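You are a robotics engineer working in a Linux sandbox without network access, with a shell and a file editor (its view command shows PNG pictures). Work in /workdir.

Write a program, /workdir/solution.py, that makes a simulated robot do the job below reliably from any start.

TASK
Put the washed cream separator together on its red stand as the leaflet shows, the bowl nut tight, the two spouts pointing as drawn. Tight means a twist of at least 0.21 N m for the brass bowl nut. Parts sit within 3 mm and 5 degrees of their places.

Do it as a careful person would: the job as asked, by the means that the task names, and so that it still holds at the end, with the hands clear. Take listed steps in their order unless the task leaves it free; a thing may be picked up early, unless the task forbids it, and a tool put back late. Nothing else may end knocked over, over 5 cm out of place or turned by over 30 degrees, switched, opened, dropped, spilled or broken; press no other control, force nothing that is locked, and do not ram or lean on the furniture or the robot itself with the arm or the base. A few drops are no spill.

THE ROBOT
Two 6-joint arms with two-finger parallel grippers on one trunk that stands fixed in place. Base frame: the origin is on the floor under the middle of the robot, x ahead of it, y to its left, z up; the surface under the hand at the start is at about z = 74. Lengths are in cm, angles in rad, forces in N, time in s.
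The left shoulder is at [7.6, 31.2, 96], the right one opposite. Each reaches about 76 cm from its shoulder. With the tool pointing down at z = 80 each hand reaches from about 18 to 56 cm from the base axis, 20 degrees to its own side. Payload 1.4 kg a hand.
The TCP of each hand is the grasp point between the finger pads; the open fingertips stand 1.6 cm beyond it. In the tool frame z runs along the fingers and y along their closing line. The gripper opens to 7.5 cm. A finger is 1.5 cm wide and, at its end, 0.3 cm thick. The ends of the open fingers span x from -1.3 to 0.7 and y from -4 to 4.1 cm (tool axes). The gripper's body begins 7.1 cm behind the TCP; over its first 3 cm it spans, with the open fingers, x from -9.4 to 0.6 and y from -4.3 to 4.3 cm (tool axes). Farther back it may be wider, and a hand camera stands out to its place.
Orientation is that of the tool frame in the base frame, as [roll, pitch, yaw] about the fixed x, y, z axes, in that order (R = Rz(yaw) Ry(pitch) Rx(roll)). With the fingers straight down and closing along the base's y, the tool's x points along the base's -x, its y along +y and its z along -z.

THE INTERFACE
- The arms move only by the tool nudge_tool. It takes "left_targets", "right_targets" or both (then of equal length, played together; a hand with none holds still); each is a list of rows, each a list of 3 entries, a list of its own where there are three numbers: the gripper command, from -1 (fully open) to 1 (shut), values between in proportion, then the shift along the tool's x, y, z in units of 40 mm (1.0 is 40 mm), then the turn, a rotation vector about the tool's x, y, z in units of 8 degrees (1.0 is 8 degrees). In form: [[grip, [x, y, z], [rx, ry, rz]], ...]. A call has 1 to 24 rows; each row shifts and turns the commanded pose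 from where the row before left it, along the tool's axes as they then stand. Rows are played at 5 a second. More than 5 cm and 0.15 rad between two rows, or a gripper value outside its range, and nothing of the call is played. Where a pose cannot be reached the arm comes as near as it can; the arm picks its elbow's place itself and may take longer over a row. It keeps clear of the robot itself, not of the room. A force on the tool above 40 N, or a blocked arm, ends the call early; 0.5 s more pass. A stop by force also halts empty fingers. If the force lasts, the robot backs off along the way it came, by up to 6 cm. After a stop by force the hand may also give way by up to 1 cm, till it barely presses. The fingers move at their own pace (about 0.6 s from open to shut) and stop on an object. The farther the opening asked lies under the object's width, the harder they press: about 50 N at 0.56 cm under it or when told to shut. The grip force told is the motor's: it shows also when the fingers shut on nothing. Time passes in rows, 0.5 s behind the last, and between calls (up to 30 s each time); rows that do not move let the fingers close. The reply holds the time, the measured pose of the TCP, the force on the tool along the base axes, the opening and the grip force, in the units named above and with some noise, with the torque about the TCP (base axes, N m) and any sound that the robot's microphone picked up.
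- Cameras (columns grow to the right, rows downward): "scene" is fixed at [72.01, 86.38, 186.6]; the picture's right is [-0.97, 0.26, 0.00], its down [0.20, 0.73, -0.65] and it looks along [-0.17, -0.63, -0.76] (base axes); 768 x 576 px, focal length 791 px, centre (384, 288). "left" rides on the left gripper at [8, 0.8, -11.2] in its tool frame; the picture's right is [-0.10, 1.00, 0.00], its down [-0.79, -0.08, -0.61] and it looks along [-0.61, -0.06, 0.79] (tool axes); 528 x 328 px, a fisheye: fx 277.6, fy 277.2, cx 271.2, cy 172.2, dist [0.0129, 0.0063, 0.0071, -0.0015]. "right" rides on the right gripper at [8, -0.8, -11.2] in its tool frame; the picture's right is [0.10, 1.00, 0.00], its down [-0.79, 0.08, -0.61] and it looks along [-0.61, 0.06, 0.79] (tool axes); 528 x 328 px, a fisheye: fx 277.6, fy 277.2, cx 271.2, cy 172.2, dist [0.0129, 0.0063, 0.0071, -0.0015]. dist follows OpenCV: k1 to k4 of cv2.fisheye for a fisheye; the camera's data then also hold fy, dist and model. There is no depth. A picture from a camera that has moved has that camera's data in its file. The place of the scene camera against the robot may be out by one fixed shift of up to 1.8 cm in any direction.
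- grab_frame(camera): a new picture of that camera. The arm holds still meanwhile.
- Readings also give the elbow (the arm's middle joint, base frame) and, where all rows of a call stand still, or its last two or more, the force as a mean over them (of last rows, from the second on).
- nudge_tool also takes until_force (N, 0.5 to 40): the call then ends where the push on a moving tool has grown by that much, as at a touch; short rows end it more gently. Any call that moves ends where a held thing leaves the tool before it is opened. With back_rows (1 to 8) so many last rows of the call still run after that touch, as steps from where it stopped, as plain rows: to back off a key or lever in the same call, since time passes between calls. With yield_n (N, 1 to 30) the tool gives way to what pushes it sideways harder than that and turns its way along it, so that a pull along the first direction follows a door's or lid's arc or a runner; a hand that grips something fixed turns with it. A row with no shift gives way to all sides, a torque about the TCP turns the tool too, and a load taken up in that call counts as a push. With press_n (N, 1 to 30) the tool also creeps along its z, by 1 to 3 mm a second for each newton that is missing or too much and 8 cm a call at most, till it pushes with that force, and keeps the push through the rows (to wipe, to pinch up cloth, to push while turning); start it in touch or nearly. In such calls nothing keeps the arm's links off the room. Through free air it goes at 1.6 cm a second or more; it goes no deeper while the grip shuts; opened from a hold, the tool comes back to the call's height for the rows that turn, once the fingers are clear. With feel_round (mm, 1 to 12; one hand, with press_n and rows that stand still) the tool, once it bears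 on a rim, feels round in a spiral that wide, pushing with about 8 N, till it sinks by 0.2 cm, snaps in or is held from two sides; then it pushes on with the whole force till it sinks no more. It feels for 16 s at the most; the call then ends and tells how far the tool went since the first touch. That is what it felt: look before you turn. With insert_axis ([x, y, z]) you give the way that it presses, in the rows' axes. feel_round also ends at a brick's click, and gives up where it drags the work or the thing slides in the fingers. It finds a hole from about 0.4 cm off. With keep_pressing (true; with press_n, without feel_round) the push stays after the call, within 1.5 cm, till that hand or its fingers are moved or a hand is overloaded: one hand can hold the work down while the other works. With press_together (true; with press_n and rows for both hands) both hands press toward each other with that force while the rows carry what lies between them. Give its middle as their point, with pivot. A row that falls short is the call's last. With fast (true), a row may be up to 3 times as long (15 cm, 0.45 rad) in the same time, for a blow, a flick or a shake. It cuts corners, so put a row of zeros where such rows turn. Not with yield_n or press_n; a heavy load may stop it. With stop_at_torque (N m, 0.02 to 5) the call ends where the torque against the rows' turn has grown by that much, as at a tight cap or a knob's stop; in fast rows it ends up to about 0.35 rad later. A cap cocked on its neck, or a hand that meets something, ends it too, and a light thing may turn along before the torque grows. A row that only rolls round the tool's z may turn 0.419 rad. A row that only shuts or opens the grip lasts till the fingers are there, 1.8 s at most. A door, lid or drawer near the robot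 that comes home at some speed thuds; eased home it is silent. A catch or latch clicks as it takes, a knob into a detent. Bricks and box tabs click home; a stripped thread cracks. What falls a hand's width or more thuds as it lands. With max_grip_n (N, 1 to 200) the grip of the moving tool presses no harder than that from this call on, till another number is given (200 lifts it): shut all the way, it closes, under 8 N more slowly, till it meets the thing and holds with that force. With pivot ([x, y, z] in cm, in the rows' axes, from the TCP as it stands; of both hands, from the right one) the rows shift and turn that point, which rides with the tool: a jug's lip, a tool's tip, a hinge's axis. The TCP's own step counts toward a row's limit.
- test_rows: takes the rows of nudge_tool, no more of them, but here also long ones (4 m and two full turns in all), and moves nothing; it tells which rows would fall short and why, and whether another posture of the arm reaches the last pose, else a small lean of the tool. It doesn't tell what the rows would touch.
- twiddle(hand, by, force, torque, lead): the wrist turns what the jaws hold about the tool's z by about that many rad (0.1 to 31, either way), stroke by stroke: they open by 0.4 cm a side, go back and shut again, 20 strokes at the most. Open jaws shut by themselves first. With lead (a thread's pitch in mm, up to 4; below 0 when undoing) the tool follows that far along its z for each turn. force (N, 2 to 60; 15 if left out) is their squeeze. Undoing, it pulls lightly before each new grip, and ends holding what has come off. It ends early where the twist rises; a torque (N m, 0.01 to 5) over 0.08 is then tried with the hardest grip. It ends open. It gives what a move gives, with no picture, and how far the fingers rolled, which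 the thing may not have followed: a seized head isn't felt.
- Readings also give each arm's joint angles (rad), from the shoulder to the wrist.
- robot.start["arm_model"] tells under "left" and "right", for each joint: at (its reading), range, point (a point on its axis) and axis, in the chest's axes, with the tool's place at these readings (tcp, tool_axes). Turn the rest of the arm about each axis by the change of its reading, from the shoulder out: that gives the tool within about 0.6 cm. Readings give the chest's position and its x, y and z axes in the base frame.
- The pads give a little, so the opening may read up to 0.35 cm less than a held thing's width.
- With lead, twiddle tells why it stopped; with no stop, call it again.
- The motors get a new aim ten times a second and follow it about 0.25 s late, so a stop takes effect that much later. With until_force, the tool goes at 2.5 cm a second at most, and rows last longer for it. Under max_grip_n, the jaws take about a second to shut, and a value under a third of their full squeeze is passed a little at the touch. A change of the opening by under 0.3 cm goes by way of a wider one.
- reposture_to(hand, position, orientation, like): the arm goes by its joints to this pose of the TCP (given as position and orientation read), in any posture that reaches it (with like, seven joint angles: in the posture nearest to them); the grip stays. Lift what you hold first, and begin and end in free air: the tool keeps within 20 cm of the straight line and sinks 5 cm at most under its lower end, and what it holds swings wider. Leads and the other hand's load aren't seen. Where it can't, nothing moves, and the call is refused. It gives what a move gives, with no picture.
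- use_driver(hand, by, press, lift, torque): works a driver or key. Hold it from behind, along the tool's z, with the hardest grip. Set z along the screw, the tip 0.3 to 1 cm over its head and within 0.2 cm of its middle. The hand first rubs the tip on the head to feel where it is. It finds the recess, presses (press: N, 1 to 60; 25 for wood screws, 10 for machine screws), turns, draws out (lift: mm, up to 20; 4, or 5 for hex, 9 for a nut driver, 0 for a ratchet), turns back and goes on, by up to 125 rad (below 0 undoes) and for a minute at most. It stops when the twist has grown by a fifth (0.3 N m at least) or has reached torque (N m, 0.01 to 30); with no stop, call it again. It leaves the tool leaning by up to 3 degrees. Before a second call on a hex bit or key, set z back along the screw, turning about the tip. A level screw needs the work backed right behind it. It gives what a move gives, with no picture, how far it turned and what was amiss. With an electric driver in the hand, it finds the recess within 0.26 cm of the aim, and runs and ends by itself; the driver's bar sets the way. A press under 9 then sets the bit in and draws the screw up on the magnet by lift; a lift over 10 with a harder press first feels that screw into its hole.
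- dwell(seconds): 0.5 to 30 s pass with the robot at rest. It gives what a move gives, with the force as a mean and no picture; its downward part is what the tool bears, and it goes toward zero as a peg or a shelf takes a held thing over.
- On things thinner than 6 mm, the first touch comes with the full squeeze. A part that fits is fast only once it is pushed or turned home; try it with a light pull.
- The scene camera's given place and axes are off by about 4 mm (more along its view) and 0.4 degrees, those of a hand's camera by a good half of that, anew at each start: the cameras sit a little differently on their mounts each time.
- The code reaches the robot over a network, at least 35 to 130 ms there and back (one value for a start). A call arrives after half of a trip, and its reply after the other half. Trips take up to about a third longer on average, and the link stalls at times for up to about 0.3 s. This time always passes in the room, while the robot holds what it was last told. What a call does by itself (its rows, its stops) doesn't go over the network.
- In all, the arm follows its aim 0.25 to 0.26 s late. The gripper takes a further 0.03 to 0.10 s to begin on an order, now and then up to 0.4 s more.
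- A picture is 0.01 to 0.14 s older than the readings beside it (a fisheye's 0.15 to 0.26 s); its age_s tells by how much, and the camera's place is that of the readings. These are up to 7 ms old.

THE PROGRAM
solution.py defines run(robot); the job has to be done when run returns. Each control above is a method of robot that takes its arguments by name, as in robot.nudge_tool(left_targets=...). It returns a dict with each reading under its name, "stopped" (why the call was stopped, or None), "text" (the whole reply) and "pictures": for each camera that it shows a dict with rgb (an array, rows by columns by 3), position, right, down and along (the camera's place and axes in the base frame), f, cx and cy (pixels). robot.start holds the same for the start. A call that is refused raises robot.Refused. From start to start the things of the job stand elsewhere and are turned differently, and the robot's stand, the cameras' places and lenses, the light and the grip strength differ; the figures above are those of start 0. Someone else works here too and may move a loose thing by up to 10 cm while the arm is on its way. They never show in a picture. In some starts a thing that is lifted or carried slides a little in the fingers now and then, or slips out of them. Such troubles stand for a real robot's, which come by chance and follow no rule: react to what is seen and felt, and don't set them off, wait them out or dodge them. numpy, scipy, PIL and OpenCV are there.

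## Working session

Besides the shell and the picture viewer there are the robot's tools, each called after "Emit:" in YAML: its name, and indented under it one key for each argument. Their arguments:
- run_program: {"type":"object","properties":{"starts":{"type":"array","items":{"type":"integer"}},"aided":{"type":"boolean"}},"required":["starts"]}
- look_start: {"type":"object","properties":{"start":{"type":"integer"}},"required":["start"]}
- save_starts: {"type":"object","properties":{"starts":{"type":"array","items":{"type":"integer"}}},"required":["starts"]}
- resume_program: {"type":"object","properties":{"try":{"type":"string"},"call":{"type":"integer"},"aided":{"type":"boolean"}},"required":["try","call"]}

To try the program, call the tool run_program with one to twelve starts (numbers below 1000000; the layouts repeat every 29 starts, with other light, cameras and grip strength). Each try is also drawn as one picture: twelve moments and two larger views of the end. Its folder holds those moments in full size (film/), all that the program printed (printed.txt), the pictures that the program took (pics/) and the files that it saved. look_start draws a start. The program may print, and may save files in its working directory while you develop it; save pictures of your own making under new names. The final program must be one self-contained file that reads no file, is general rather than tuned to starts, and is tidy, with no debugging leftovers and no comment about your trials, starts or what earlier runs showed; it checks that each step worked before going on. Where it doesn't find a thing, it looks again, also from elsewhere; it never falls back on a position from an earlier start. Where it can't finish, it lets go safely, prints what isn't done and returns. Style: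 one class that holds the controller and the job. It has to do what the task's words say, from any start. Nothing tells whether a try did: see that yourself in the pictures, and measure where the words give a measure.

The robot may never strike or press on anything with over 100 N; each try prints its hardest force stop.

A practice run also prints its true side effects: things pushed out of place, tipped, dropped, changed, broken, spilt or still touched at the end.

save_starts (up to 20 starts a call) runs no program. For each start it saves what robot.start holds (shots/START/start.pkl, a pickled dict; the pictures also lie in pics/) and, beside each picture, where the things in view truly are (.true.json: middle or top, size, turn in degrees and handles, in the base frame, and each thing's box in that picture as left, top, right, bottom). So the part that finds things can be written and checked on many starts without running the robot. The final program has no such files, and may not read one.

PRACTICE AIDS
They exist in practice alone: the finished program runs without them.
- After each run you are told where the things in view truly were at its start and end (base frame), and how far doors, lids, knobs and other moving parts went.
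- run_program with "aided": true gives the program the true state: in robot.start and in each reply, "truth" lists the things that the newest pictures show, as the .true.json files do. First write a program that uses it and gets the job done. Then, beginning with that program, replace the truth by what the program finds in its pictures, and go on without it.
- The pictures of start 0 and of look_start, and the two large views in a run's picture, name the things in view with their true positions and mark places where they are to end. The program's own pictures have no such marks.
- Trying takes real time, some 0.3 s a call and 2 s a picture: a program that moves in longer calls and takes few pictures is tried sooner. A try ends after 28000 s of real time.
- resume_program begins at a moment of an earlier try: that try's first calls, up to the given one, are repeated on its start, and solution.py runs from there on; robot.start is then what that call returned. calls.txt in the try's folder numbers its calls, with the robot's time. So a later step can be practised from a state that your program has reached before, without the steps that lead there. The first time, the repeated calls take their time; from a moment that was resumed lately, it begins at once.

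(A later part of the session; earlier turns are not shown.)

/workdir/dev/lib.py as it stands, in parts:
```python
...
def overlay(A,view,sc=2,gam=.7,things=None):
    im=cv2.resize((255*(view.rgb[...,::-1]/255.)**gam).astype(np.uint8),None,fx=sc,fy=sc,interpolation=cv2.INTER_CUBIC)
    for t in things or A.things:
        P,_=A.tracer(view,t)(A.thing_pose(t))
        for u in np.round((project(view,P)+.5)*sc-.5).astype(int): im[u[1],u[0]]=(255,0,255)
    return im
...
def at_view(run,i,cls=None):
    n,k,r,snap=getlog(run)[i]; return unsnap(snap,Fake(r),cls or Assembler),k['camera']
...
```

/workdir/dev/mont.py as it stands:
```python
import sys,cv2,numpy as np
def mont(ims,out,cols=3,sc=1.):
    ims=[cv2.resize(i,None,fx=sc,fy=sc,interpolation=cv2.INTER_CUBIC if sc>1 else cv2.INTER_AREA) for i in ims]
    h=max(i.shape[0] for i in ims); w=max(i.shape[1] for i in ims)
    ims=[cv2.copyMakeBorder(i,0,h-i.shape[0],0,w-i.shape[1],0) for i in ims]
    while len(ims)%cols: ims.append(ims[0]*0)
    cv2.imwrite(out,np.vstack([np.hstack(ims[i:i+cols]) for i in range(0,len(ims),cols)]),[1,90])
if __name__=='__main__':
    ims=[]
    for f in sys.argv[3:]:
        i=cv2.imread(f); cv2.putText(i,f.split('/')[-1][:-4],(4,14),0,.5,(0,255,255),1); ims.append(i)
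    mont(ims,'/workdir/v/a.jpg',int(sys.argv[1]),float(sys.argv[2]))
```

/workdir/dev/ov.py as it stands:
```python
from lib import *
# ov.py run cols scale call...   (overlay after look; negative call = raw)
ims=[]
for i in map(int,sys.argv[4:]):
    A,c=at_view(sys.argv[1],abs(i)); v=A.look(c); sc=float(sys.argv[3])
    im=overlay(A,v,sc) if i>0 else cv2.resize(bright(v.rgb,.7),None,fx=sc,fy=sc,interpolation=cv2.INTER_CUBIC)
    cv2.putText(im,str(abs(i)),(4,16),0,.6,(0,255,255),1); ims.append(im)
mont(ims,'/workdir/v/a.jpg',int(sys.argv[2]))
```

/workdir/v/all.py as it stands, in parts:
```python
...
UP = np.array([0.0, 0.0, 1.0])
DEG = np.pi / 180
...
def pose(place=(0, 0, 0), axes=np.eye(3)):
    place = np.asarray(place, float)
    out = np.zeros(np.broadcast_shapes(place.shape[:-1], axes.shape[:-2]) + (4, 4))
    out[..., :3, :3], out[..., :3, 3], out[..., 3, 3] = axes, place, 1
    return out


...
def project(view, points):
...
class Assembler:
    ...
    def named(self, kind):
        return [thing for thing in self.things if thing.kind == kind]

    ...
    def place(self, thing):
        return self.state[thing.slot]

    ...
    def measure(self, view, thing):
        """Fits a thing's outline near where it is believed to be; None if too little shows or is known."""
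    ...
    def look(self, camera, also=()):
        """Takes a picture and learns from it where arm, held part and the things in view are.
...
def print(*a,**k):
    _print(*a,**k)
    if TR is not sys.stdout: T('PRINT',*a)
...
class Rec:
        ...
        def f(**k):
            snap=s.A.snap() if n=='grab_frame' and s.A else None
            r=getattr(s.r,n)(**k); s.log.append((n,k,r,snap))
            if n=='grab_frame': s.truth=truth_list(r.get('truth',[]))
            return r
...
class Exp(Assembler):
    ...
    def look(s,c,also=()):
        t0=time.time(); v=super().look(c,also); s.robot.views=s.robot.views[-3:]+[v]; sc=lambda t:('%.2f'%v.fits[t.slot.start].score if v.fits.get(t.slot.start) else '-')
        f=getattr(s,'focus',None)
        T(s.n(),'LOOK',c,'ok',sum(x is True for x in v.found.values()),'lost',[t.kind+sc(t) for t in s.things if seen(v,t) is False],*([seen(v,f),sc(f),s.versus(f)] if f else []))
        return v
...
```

```bash
cd /workdir/dev; ls ../runs/025_start0/film; python ov.py 025_start0 3 1.1 187 189 203 205 218 220 227
```

```text
00_0s.png
01_20s.png
02_57s.png
03_151s.png
04_185s.png
05_222s.png
06_274s.png
07_309s.png
08_346s.png
09_407s.png
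10_482s.png
11_554s.png
```

View /workdir/v/a.jpg

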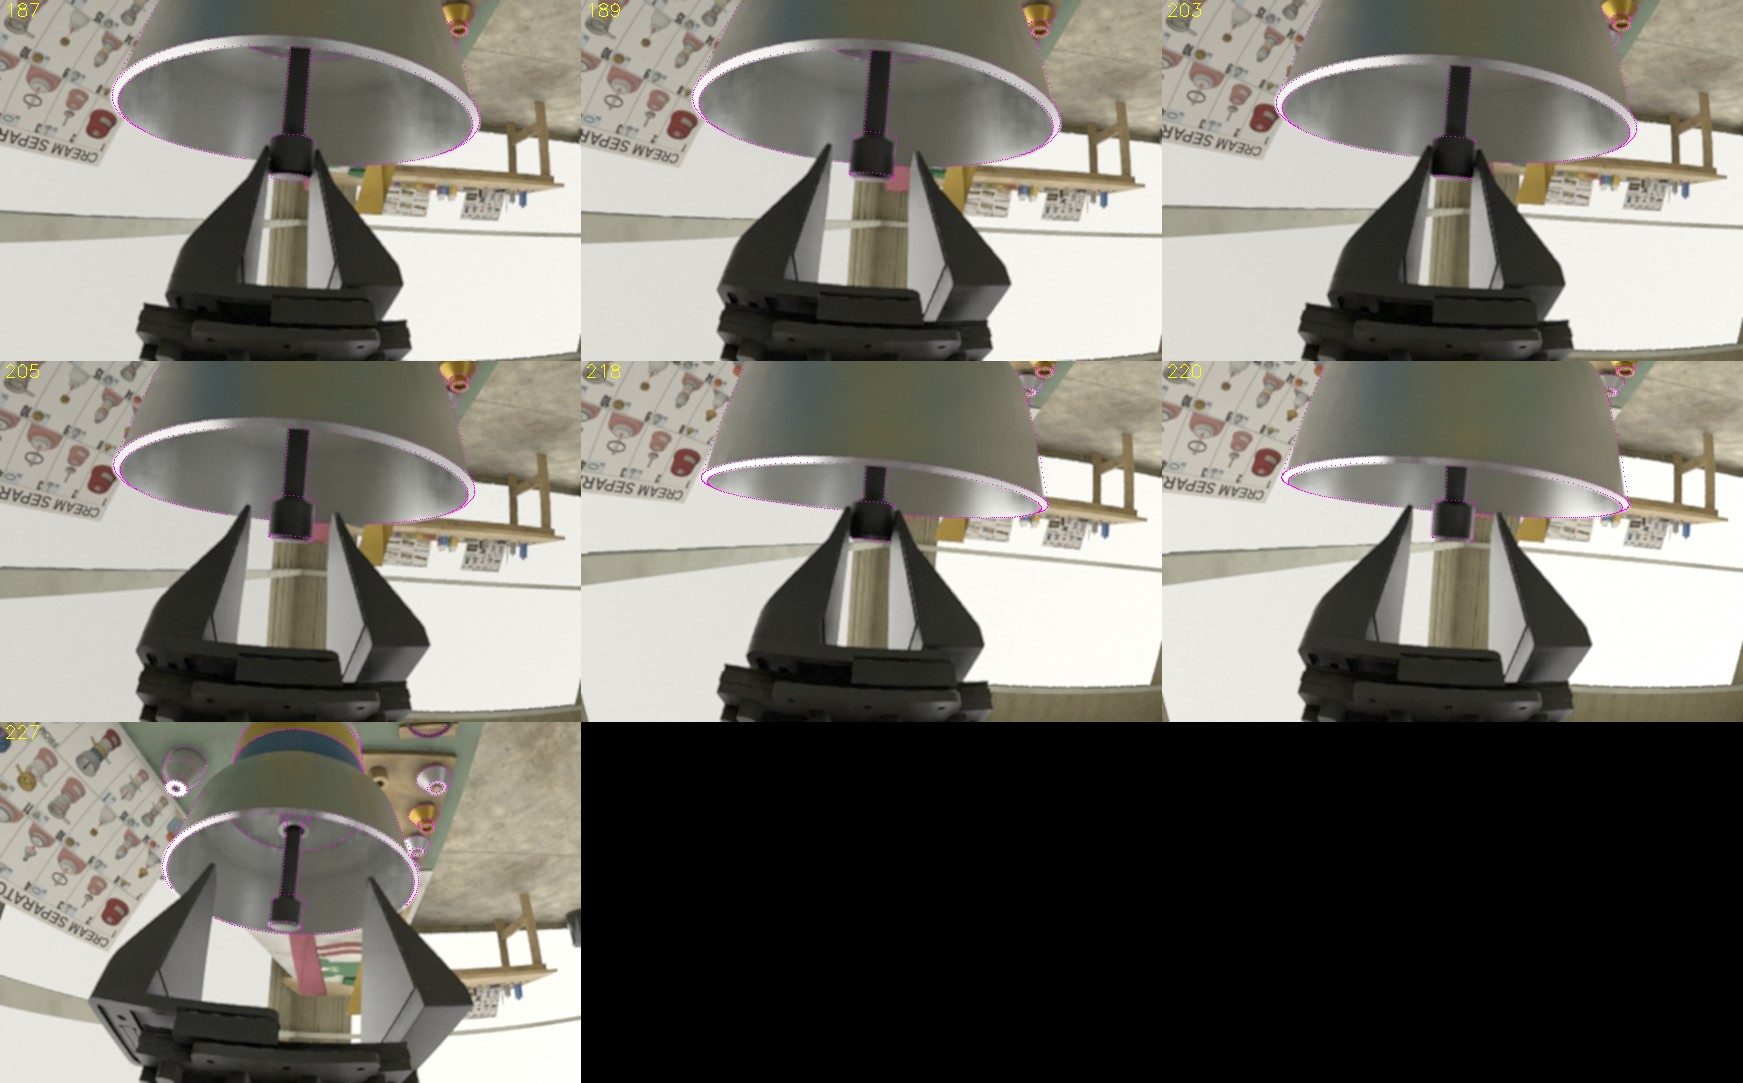

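```bash
cd /workdir/dev; cat > a2.py <<'E'
from lib import *
ims=[]
for run,i in (('025_start0',229),('025_start18',245)):
    A,c=at_view(run,i); v=A.look(c); p=project(v,A.place(A.named('tank')[0])+3*UP).astype(int)
    im=overlay(A,v,5); ims.append(im[5*(p[1]-75):5*(p[1]+75),5*(p[0]-75):5*(p[0]+75)])
    pl=A.named('plug')[0]; pl.wobble=8*DEG; f=A.measure(v,pl); print(f.score,f.pose[:3,2],f.pose[:3,3]-A.place(A.named('tank')[0]))
mont(ims,'/workdir/v/a.jpg',2)
E
python a2.py
```

```text
0.5049853787807066 [0.05 0.01 1.  ] [-0.02 -0.18  0.82]Traceback (most recent call last):
  File "/workdir/dev/a2.py", line 6, in <module>
    pl=A.named('plug')[0]; pl.wobble=8*DEG; f=A.measure(v,pl); print(f.score,f.pose[:3,2],f.pose[:3,3]-A.place(A.named('tank')[0]))
                                                                     ^^^^^^^
AttributeError: 'NoneType' object has no attribute 'score'
```

View /workdir/v/a.jpg

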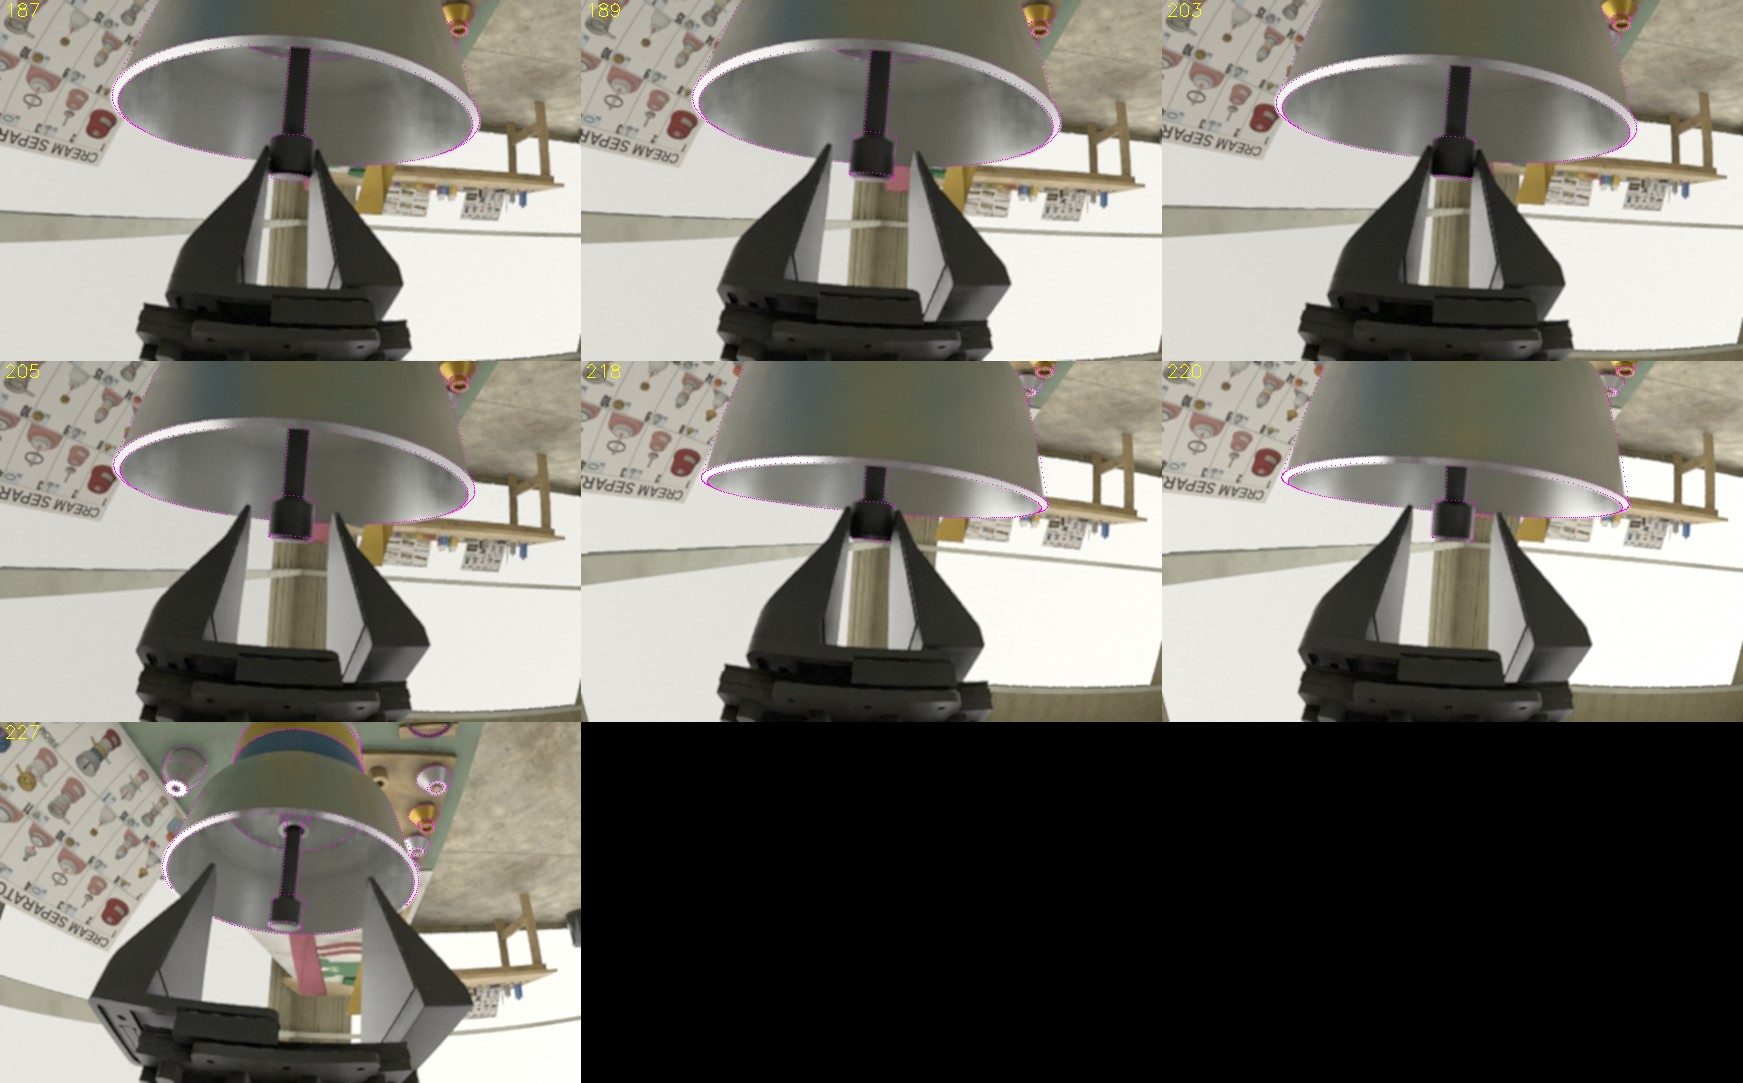

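```bash
cd /workdir/dev; sed -i 's/; print(f.score.*/; print(f and (f.score,f.pose[:3,2],f.pose[:3,3]-A.place(A.named("tank")[0])))/' a2.py; python a2.py
```

```text
(np.float64(0.5049853787807066), array([0.05, 0.01, 1.  ]), array([-0.02, -0.18,  0.82]))
None
```

View /workdir/v/a.jpg

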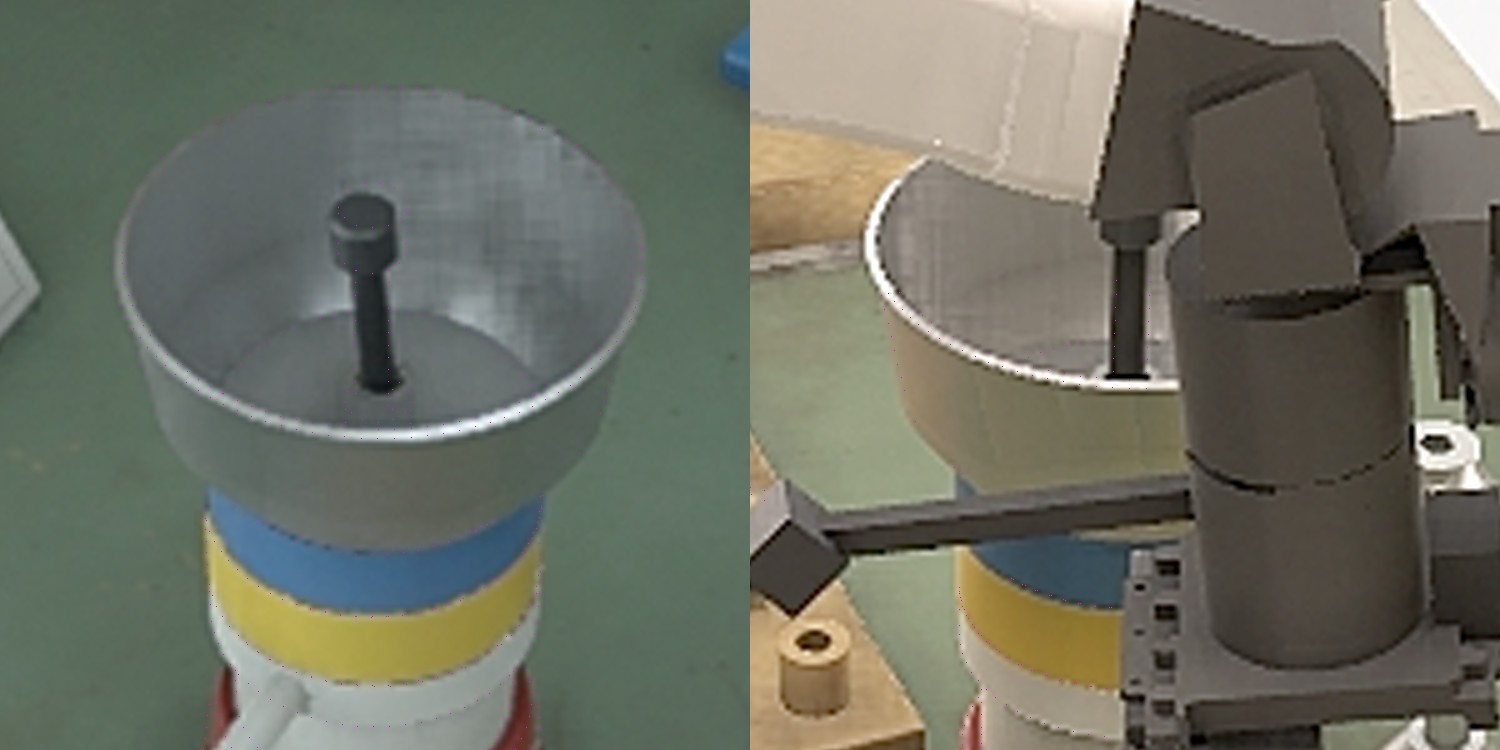

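```bash
cd /workdir/dev; grep -n "LOOK" ../runs/025_start18/trace.txt | grep tank | head -4 | cut -c1-120; grep -n "LOOK" ../runs/025_start0/trace.txt | grep "tank(" | head -4 | cut -c1-120; cat > a3.py <<'E'
from lib import *
ims=[]
for run,i in (('025_start0',227),('025_start0',175),('025_start12',311),('025_start12',313),('025_start12',325),('025_start12',327)):
    A,c=at_view(run,i); v=A.look(c); t=A.named('tank')[0]; p=project(v,A.place(t)+2*UP).astype(int)
    if run[-2:]=='12': ims.append(overlay(A,v,1.2)); continue
    im=overlay(A,v,6,things=[t]); im=np.pad(im,((600,600),(600,600),(0,0))); ims.append(im[600+6*(p[1]-33):600+6*(p[1]+33),600+6*(p[0]-53):600+6*(p[0]+53)])
mont(ims,'/workdir/v/a.jpg',2)
E
python a3.py
```

```text
243:177 LOOK right ok 1 lost [] True 0.44 tank(28.40 -72.60 74.09) TRUE(0.60 0.50 -0.09) tilt0
249:183 LOOK right ok 1 lost [] True 0.63 tank(28.15 -72.51 76.30) lean1.4 TRUE(0.65 0.41 -0.60) tilt2
250:184 LOOK scene ok 7 lost ['hood0.24'] True 0.74 tank(28.09 -72.49 76.29) lean1.6 TRUE(0.71 0.39 -0.59) tilt2
253:186 LOOK right ok 2 lost ['chamber0.27'] True 0.58 tank(42.03 -39.32 95.75) lean1.6 TRUE(0.77 0.42 -0.35) tilt1
199:143 LOOK right ok 1 lost [] True 0.46 tank(38.33 -54.40 74.04) TRUE(-0.23 0.70 -0.04) tilt0
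205:149 LOOK right ok 1 lost [] True 0.63 tank(38.28 -54.38 76.53) lean2.0 TRUE(-0.38 0.58 -0.63) tilt2
206:150 LOOK scene ok 19 lost [] True 0.55 tank(38.26 -54.35 76.49) lean2.0 TRUE(-0.36 0.55 -0.59) tilt2
209:153 LOOK right ok 4 lost [] True 0.55 tank(47.39 -8.28 95.77) lean0.9 TRUE(-0.39 0.68 -0.17) tilt1Traceback (most recent call last):
  File "/workdir/dev/a3.py", line 7, in <module>
    mont(ims,'/workdir/v/a.jpg',2)
    ~~~~^^^^^^^^^^^^^^^^^^^^^^^^^^
  File "/workdir/dev/mont.py", line 3, in mont
    ims=[cv2.resize(i,None,fx=sc,fy=sc,interpolation=cv2.INTER_CUBIC if sc>1 else cv2.INTER_AREA) for i in ims]
         ~~~~~~~~~~^^^^^^^^^^^^^^^^^^^^^^^^^^^^^^^^^^^^^^^^^^^^^^^^^^^^^^^^^^^^^^^^^^^^^^^^^^^^^^
cv2.error: OpenCV(4.12.0) /io/opencv/modules/imgproc/src/resize.cpp:4208: error: (-215:Assertion failed) !ssize.empty() in function 'resize'
```

View /workdir/v/a.jpg

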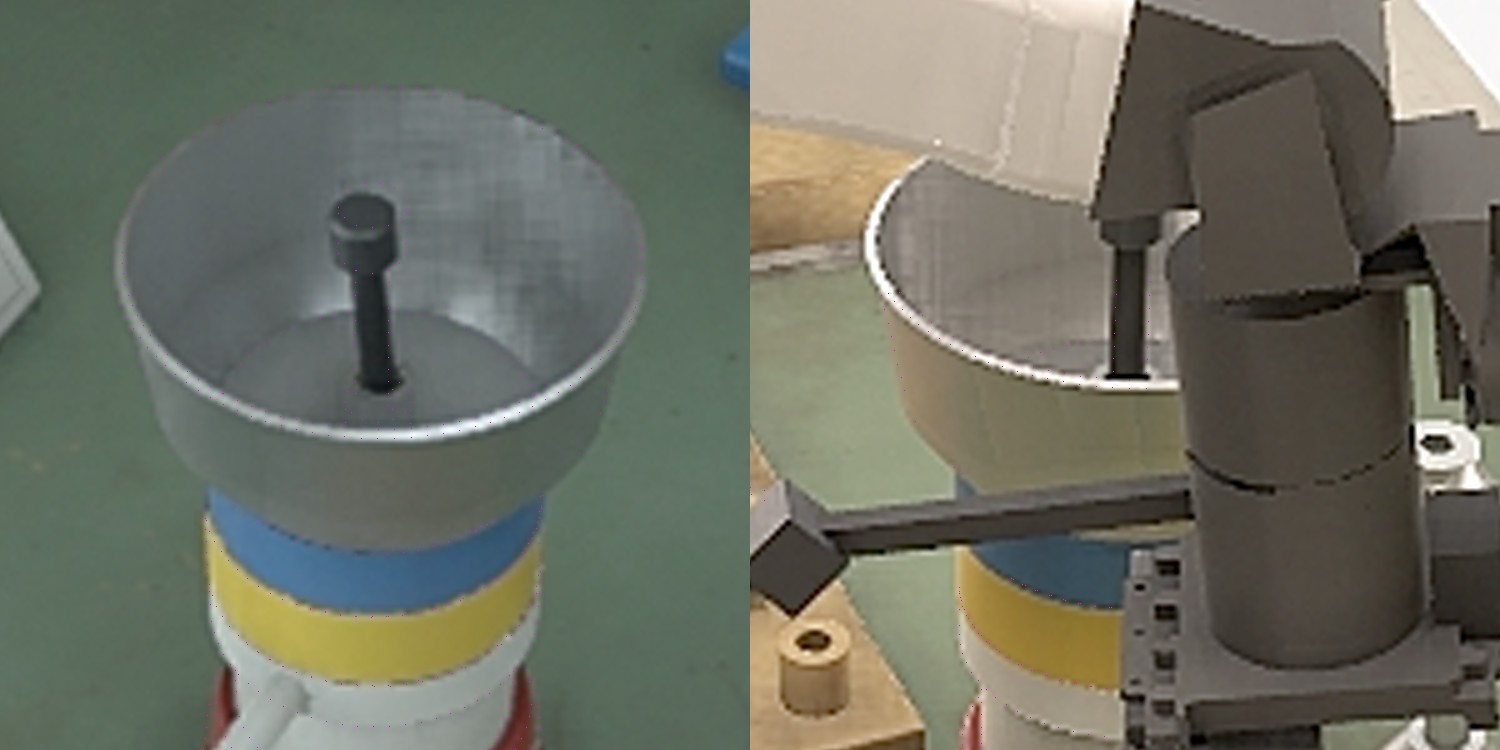

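```bash
cd /workdir/dev; cat > a3.py <<'E'
from lib import *
ims=[]
for run,i in (('025_start0',227),('025_start0',143),('025_start18',177),('025_start12',274)):
    A,c=at_view(run,i); v=A.look(c); t=A.named('tank')[0]; p=project(v,A.place(t)+2*UP).astype(int); print(p)
    p=np.clip(p,(53,33),(470,290))
    im=overlay(A,v,6,things=[t]); ims.append(im[6*(p[1]-33):6*(p[1]+33),6*(p[0]-53):6*(p[0]+53)])
for run,i in (('025_start12',313),('025_start12',325)):
    A,c=at_view(run,i); v=A.look(c); ims.append(overlay(A,v,1.2))
mont(ims,'/workdir/v/a.jpg',2)
E
python a3.py
```

```text
[267  89]
[354  38]
[361  36]
[386 -10]
```

View /workdir/v/a.jpg

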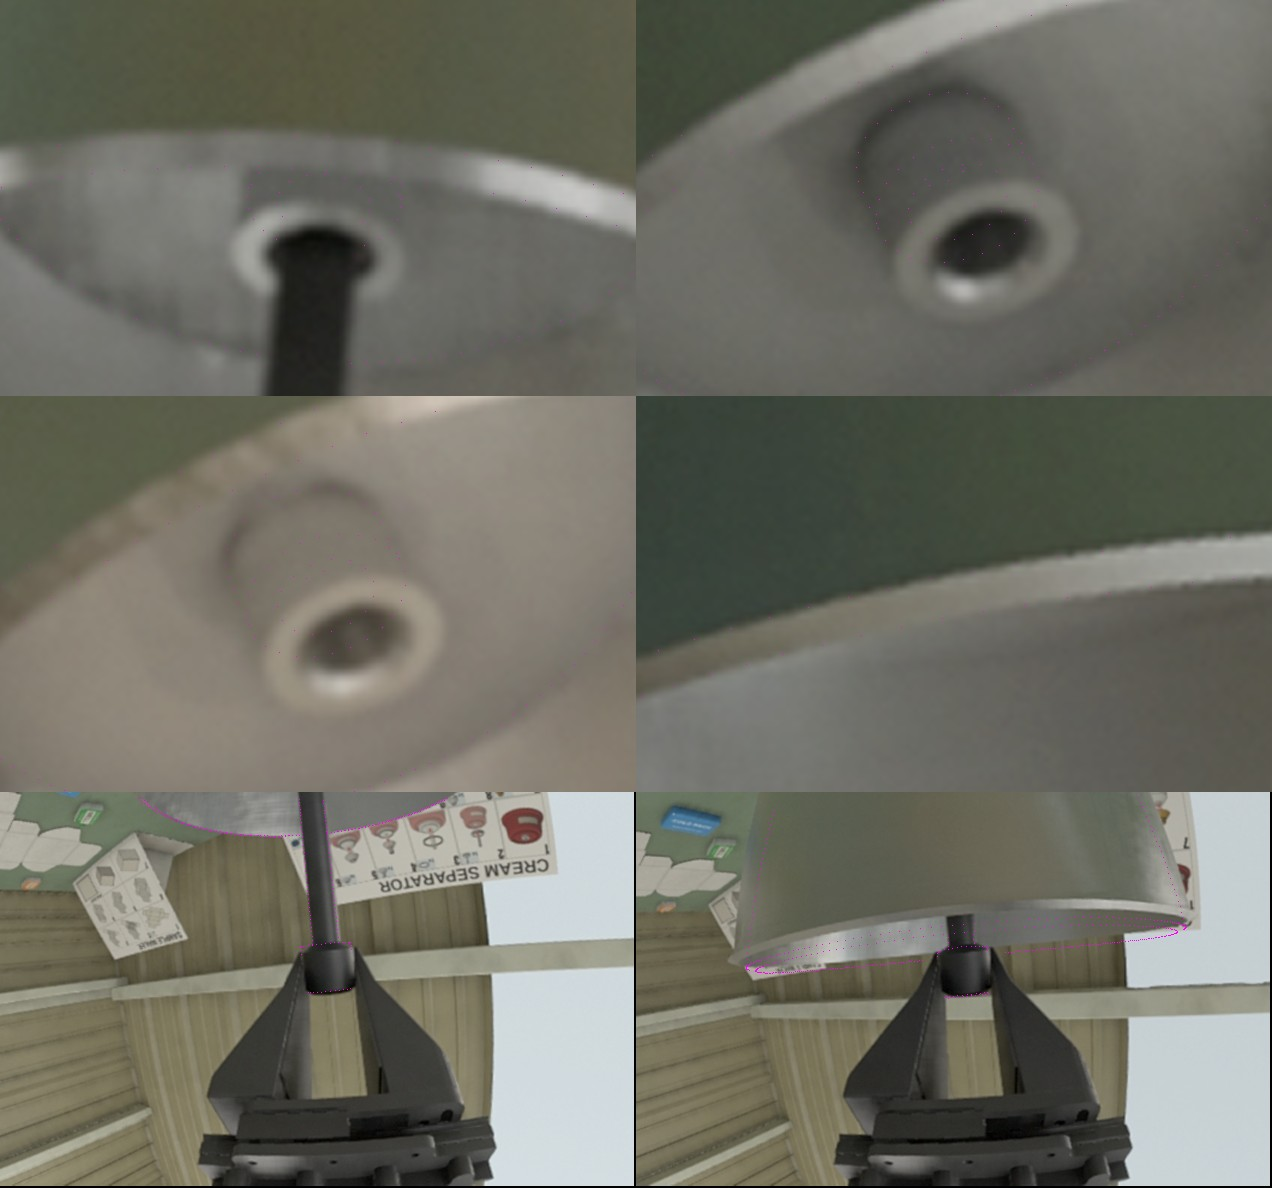

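```bash
cd /workdir; python - <<'E'
import pickle,numpy as np
for run,a in (('025_start6',300),('025_start35',320)):
    L=pickle.load(open(f'runs/{run}/log.pkl','rb')); print(run)
    for i in range(a,len(L)):
        n,k,r,_=L[i]
        x=[l for l in r['text'].split('\n') if not l.startswith(('left_','right_','chest','time','left j','right j','stops so','truth','('))]
        if n=='grab_frame': print(i,[(t['name'][:10],t['yaw'],t['foot_top_z'][0],t['tilt']) for t in r['truth'] if 'nut' in t['name'] or 'bowl' in t['name'] or 'ring' in t['name']])
        elif x: print(i,[y[:250] for y in x])
E
cat runs/025_start35/printed.txt | tail -5; tail -3 runs/025_start35/calls.txt
```

```text
025_start6
304 [('bowl base', 44.0, 81.7, 2), ('black seal', -91.0, 82.5, 2), ('bowl hood', -9.0, 83.0, 2)]
311 [('bowl base', 44.0, 81.6, 3), ('black seal', -91.0, 82.5, 3), ('bowl hood', -9.0, 83.0, 3)]
317 [('bowl base', 44.0, 81.6, 3), ('black seal', -91.0, 82.5, 3), ('bowl hood', -9.0, 83.0, 3)]
323 [('bowl base', 44.0, 81.6, 3), ('black seal', -91.0, 82.5, 3), ('bowl hood', -9.0, 83.0, 3)]
330 [('bowl base', 44.0, 81.6, 4), ('black seal', -91.0, 82.4, 4), ('bowl hood', -9.0, 82.9, 4)]
336 [('bowl base', 44.0, 81.6, 3), ('black seal', -91.0, 82.4, 3), ('bowl hood', -9.0, 82.9, 3)]
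342 [('bowl base', 44.0, 81.7, 3), ('black seal', -91.0, 82.4, 3), ('bowl hood', -9.0, 83.0, 3)]
348 [('bowl base', 44.0, 81.7, 2), ('black seal', -91.0, 82.5, 2), ('bowl hood', -9.0, 83.0, 2)]
352 ['stopped in row 6 (right hand): the torque grew by the amount asked; the commanded pose is now the measured one']
355 [('bowl base', 44.0, 81.7, 1), ('black seal', -92.0, 82.5, 1), ('bowl hood', -10.0, 83.0, 1)]
358 ['stopped in row 2 (right hand): the torque grew by the amount asked; the commanded pose is now the measured one']
361 [('bowl base', 44.0, 81.7, 1), ('black seal', -92.0, 82.5, 1), ('bowl hood', -10.0, 83.0, 1)]
378 ["right hand out of reach, approached as far as the arm can: row 1 (row 1: the arm can't take that pose from this posture; short by 0.0 cm and 0.052 rad)"]
379 [('bowl base', 43.0, 81.7, 2), ('black seal', -93.0, 82.5, 2), ('bowl hood', -11.0, 83.0, 2)]
397 [('bowl base', 44.0, 81.8, 1), ('black seal', -91.0, 82.6, 1), ('bowl hood', -9.0, 83.1, 1)]
405 [('bowl base', 44.0, 81.7, 1), ('black seal', -92.0, 82.5, 1), ('bowl hood', -9.0, 83.0, 1)]
415 [('bowl base', 44.0, 81.8, 0), ('black seal', -91.0, 82.6, 0), ('bowl hood', -9.0, 83.1, 0)]
025_start35
320 [('bowl base', 44.0, 81.6, 5), ('black seal', -86.0, 82.3, 5), ('bowl hood', 27.0, 82.8, 5)]
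326 [('bowl base', 44.0, 81.6, 5), ('black seal', -85.0, 82.3, 5), ('bowl hood', 28.0, 82.9, 5)]
333 [('bowl base', 44.0, 81.6, 4), ('black seal', -87.0, 82.4, 4), ('bowl hood', -25.0, 82.9, 4)]
339 [('bowl base', 44.0, 81.6, 4), ('black seal', -87.0, 82.4, 4), ('bowl hood', -25.0, 82.9, 4)]
346 [('bowl base', 44.0, 81.6, 3), ('black seal', -87.0, 82.4, 3), ('bowl hood', -82.0, 82.9, 3)]
353 [('bowl base', 44.0, 81.6, 4), ('black seal', -87.0, 82.4, 4), ('bowl hood', -81.0, 82.9, 4)]
360 [('bowl base', 44.0, 81.7, 3), ('black seal', -91.0, 82.5, 3), ('bowl hood', -128.0, 83.0, 3)]
366 [('bowl base', 44.0, 81.6, 3), ('black seal', -91.0, 82.4, 3), ('bowl hood', -127.0, 82.9, 3)]
370 ['stopped in row 6 (right hand): the torque grew by the amount asked; the commanded pose is now the measured one']
373 [('bowl base', 44.0, 81.7, 2), ('black seal', -91.0, 82.5, 2), ('bowl hood', -127.0, 83.0, 2)]
376 ['stopped in row 2 (right hand): the torque grew by the amount asked; the commanded pose is now the measured one']
379 [('bowl base', 44.0, 81.7, 1), ('black seal', -91.0, 82.5, 1), ('bowl hood', -127.0, 83.0, 1)]
397 [('bowl base', 43.0, 81.8, 1), ('black seal', -92.0, 82.6, 1), ('bowl hood', -128.0, 83.1, 1)]
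415 [('bowl base', 44.0, 81.7, 1), ('black seal', -91.0, 82.6, 1), ('bowl hood', -127.0, 83.0, 1)]
423 [('bowl base', 44.0, 81.8, 1), ('black seal', -91.0, 82.6, 1), ('bowl hood', -127.0, 83.1, 1)]
433 [('bowl base', 44.0, 81.8, 0), ('black seal', -91.0, 82.6, 0), ('bowl hood', -127.0, 83.1, 0)]
calls 433 real 1734 cpu 172
431 840.8 s nudge_tool
432 843.5 s nudge_tool
433 843.6 s grab_frame
```

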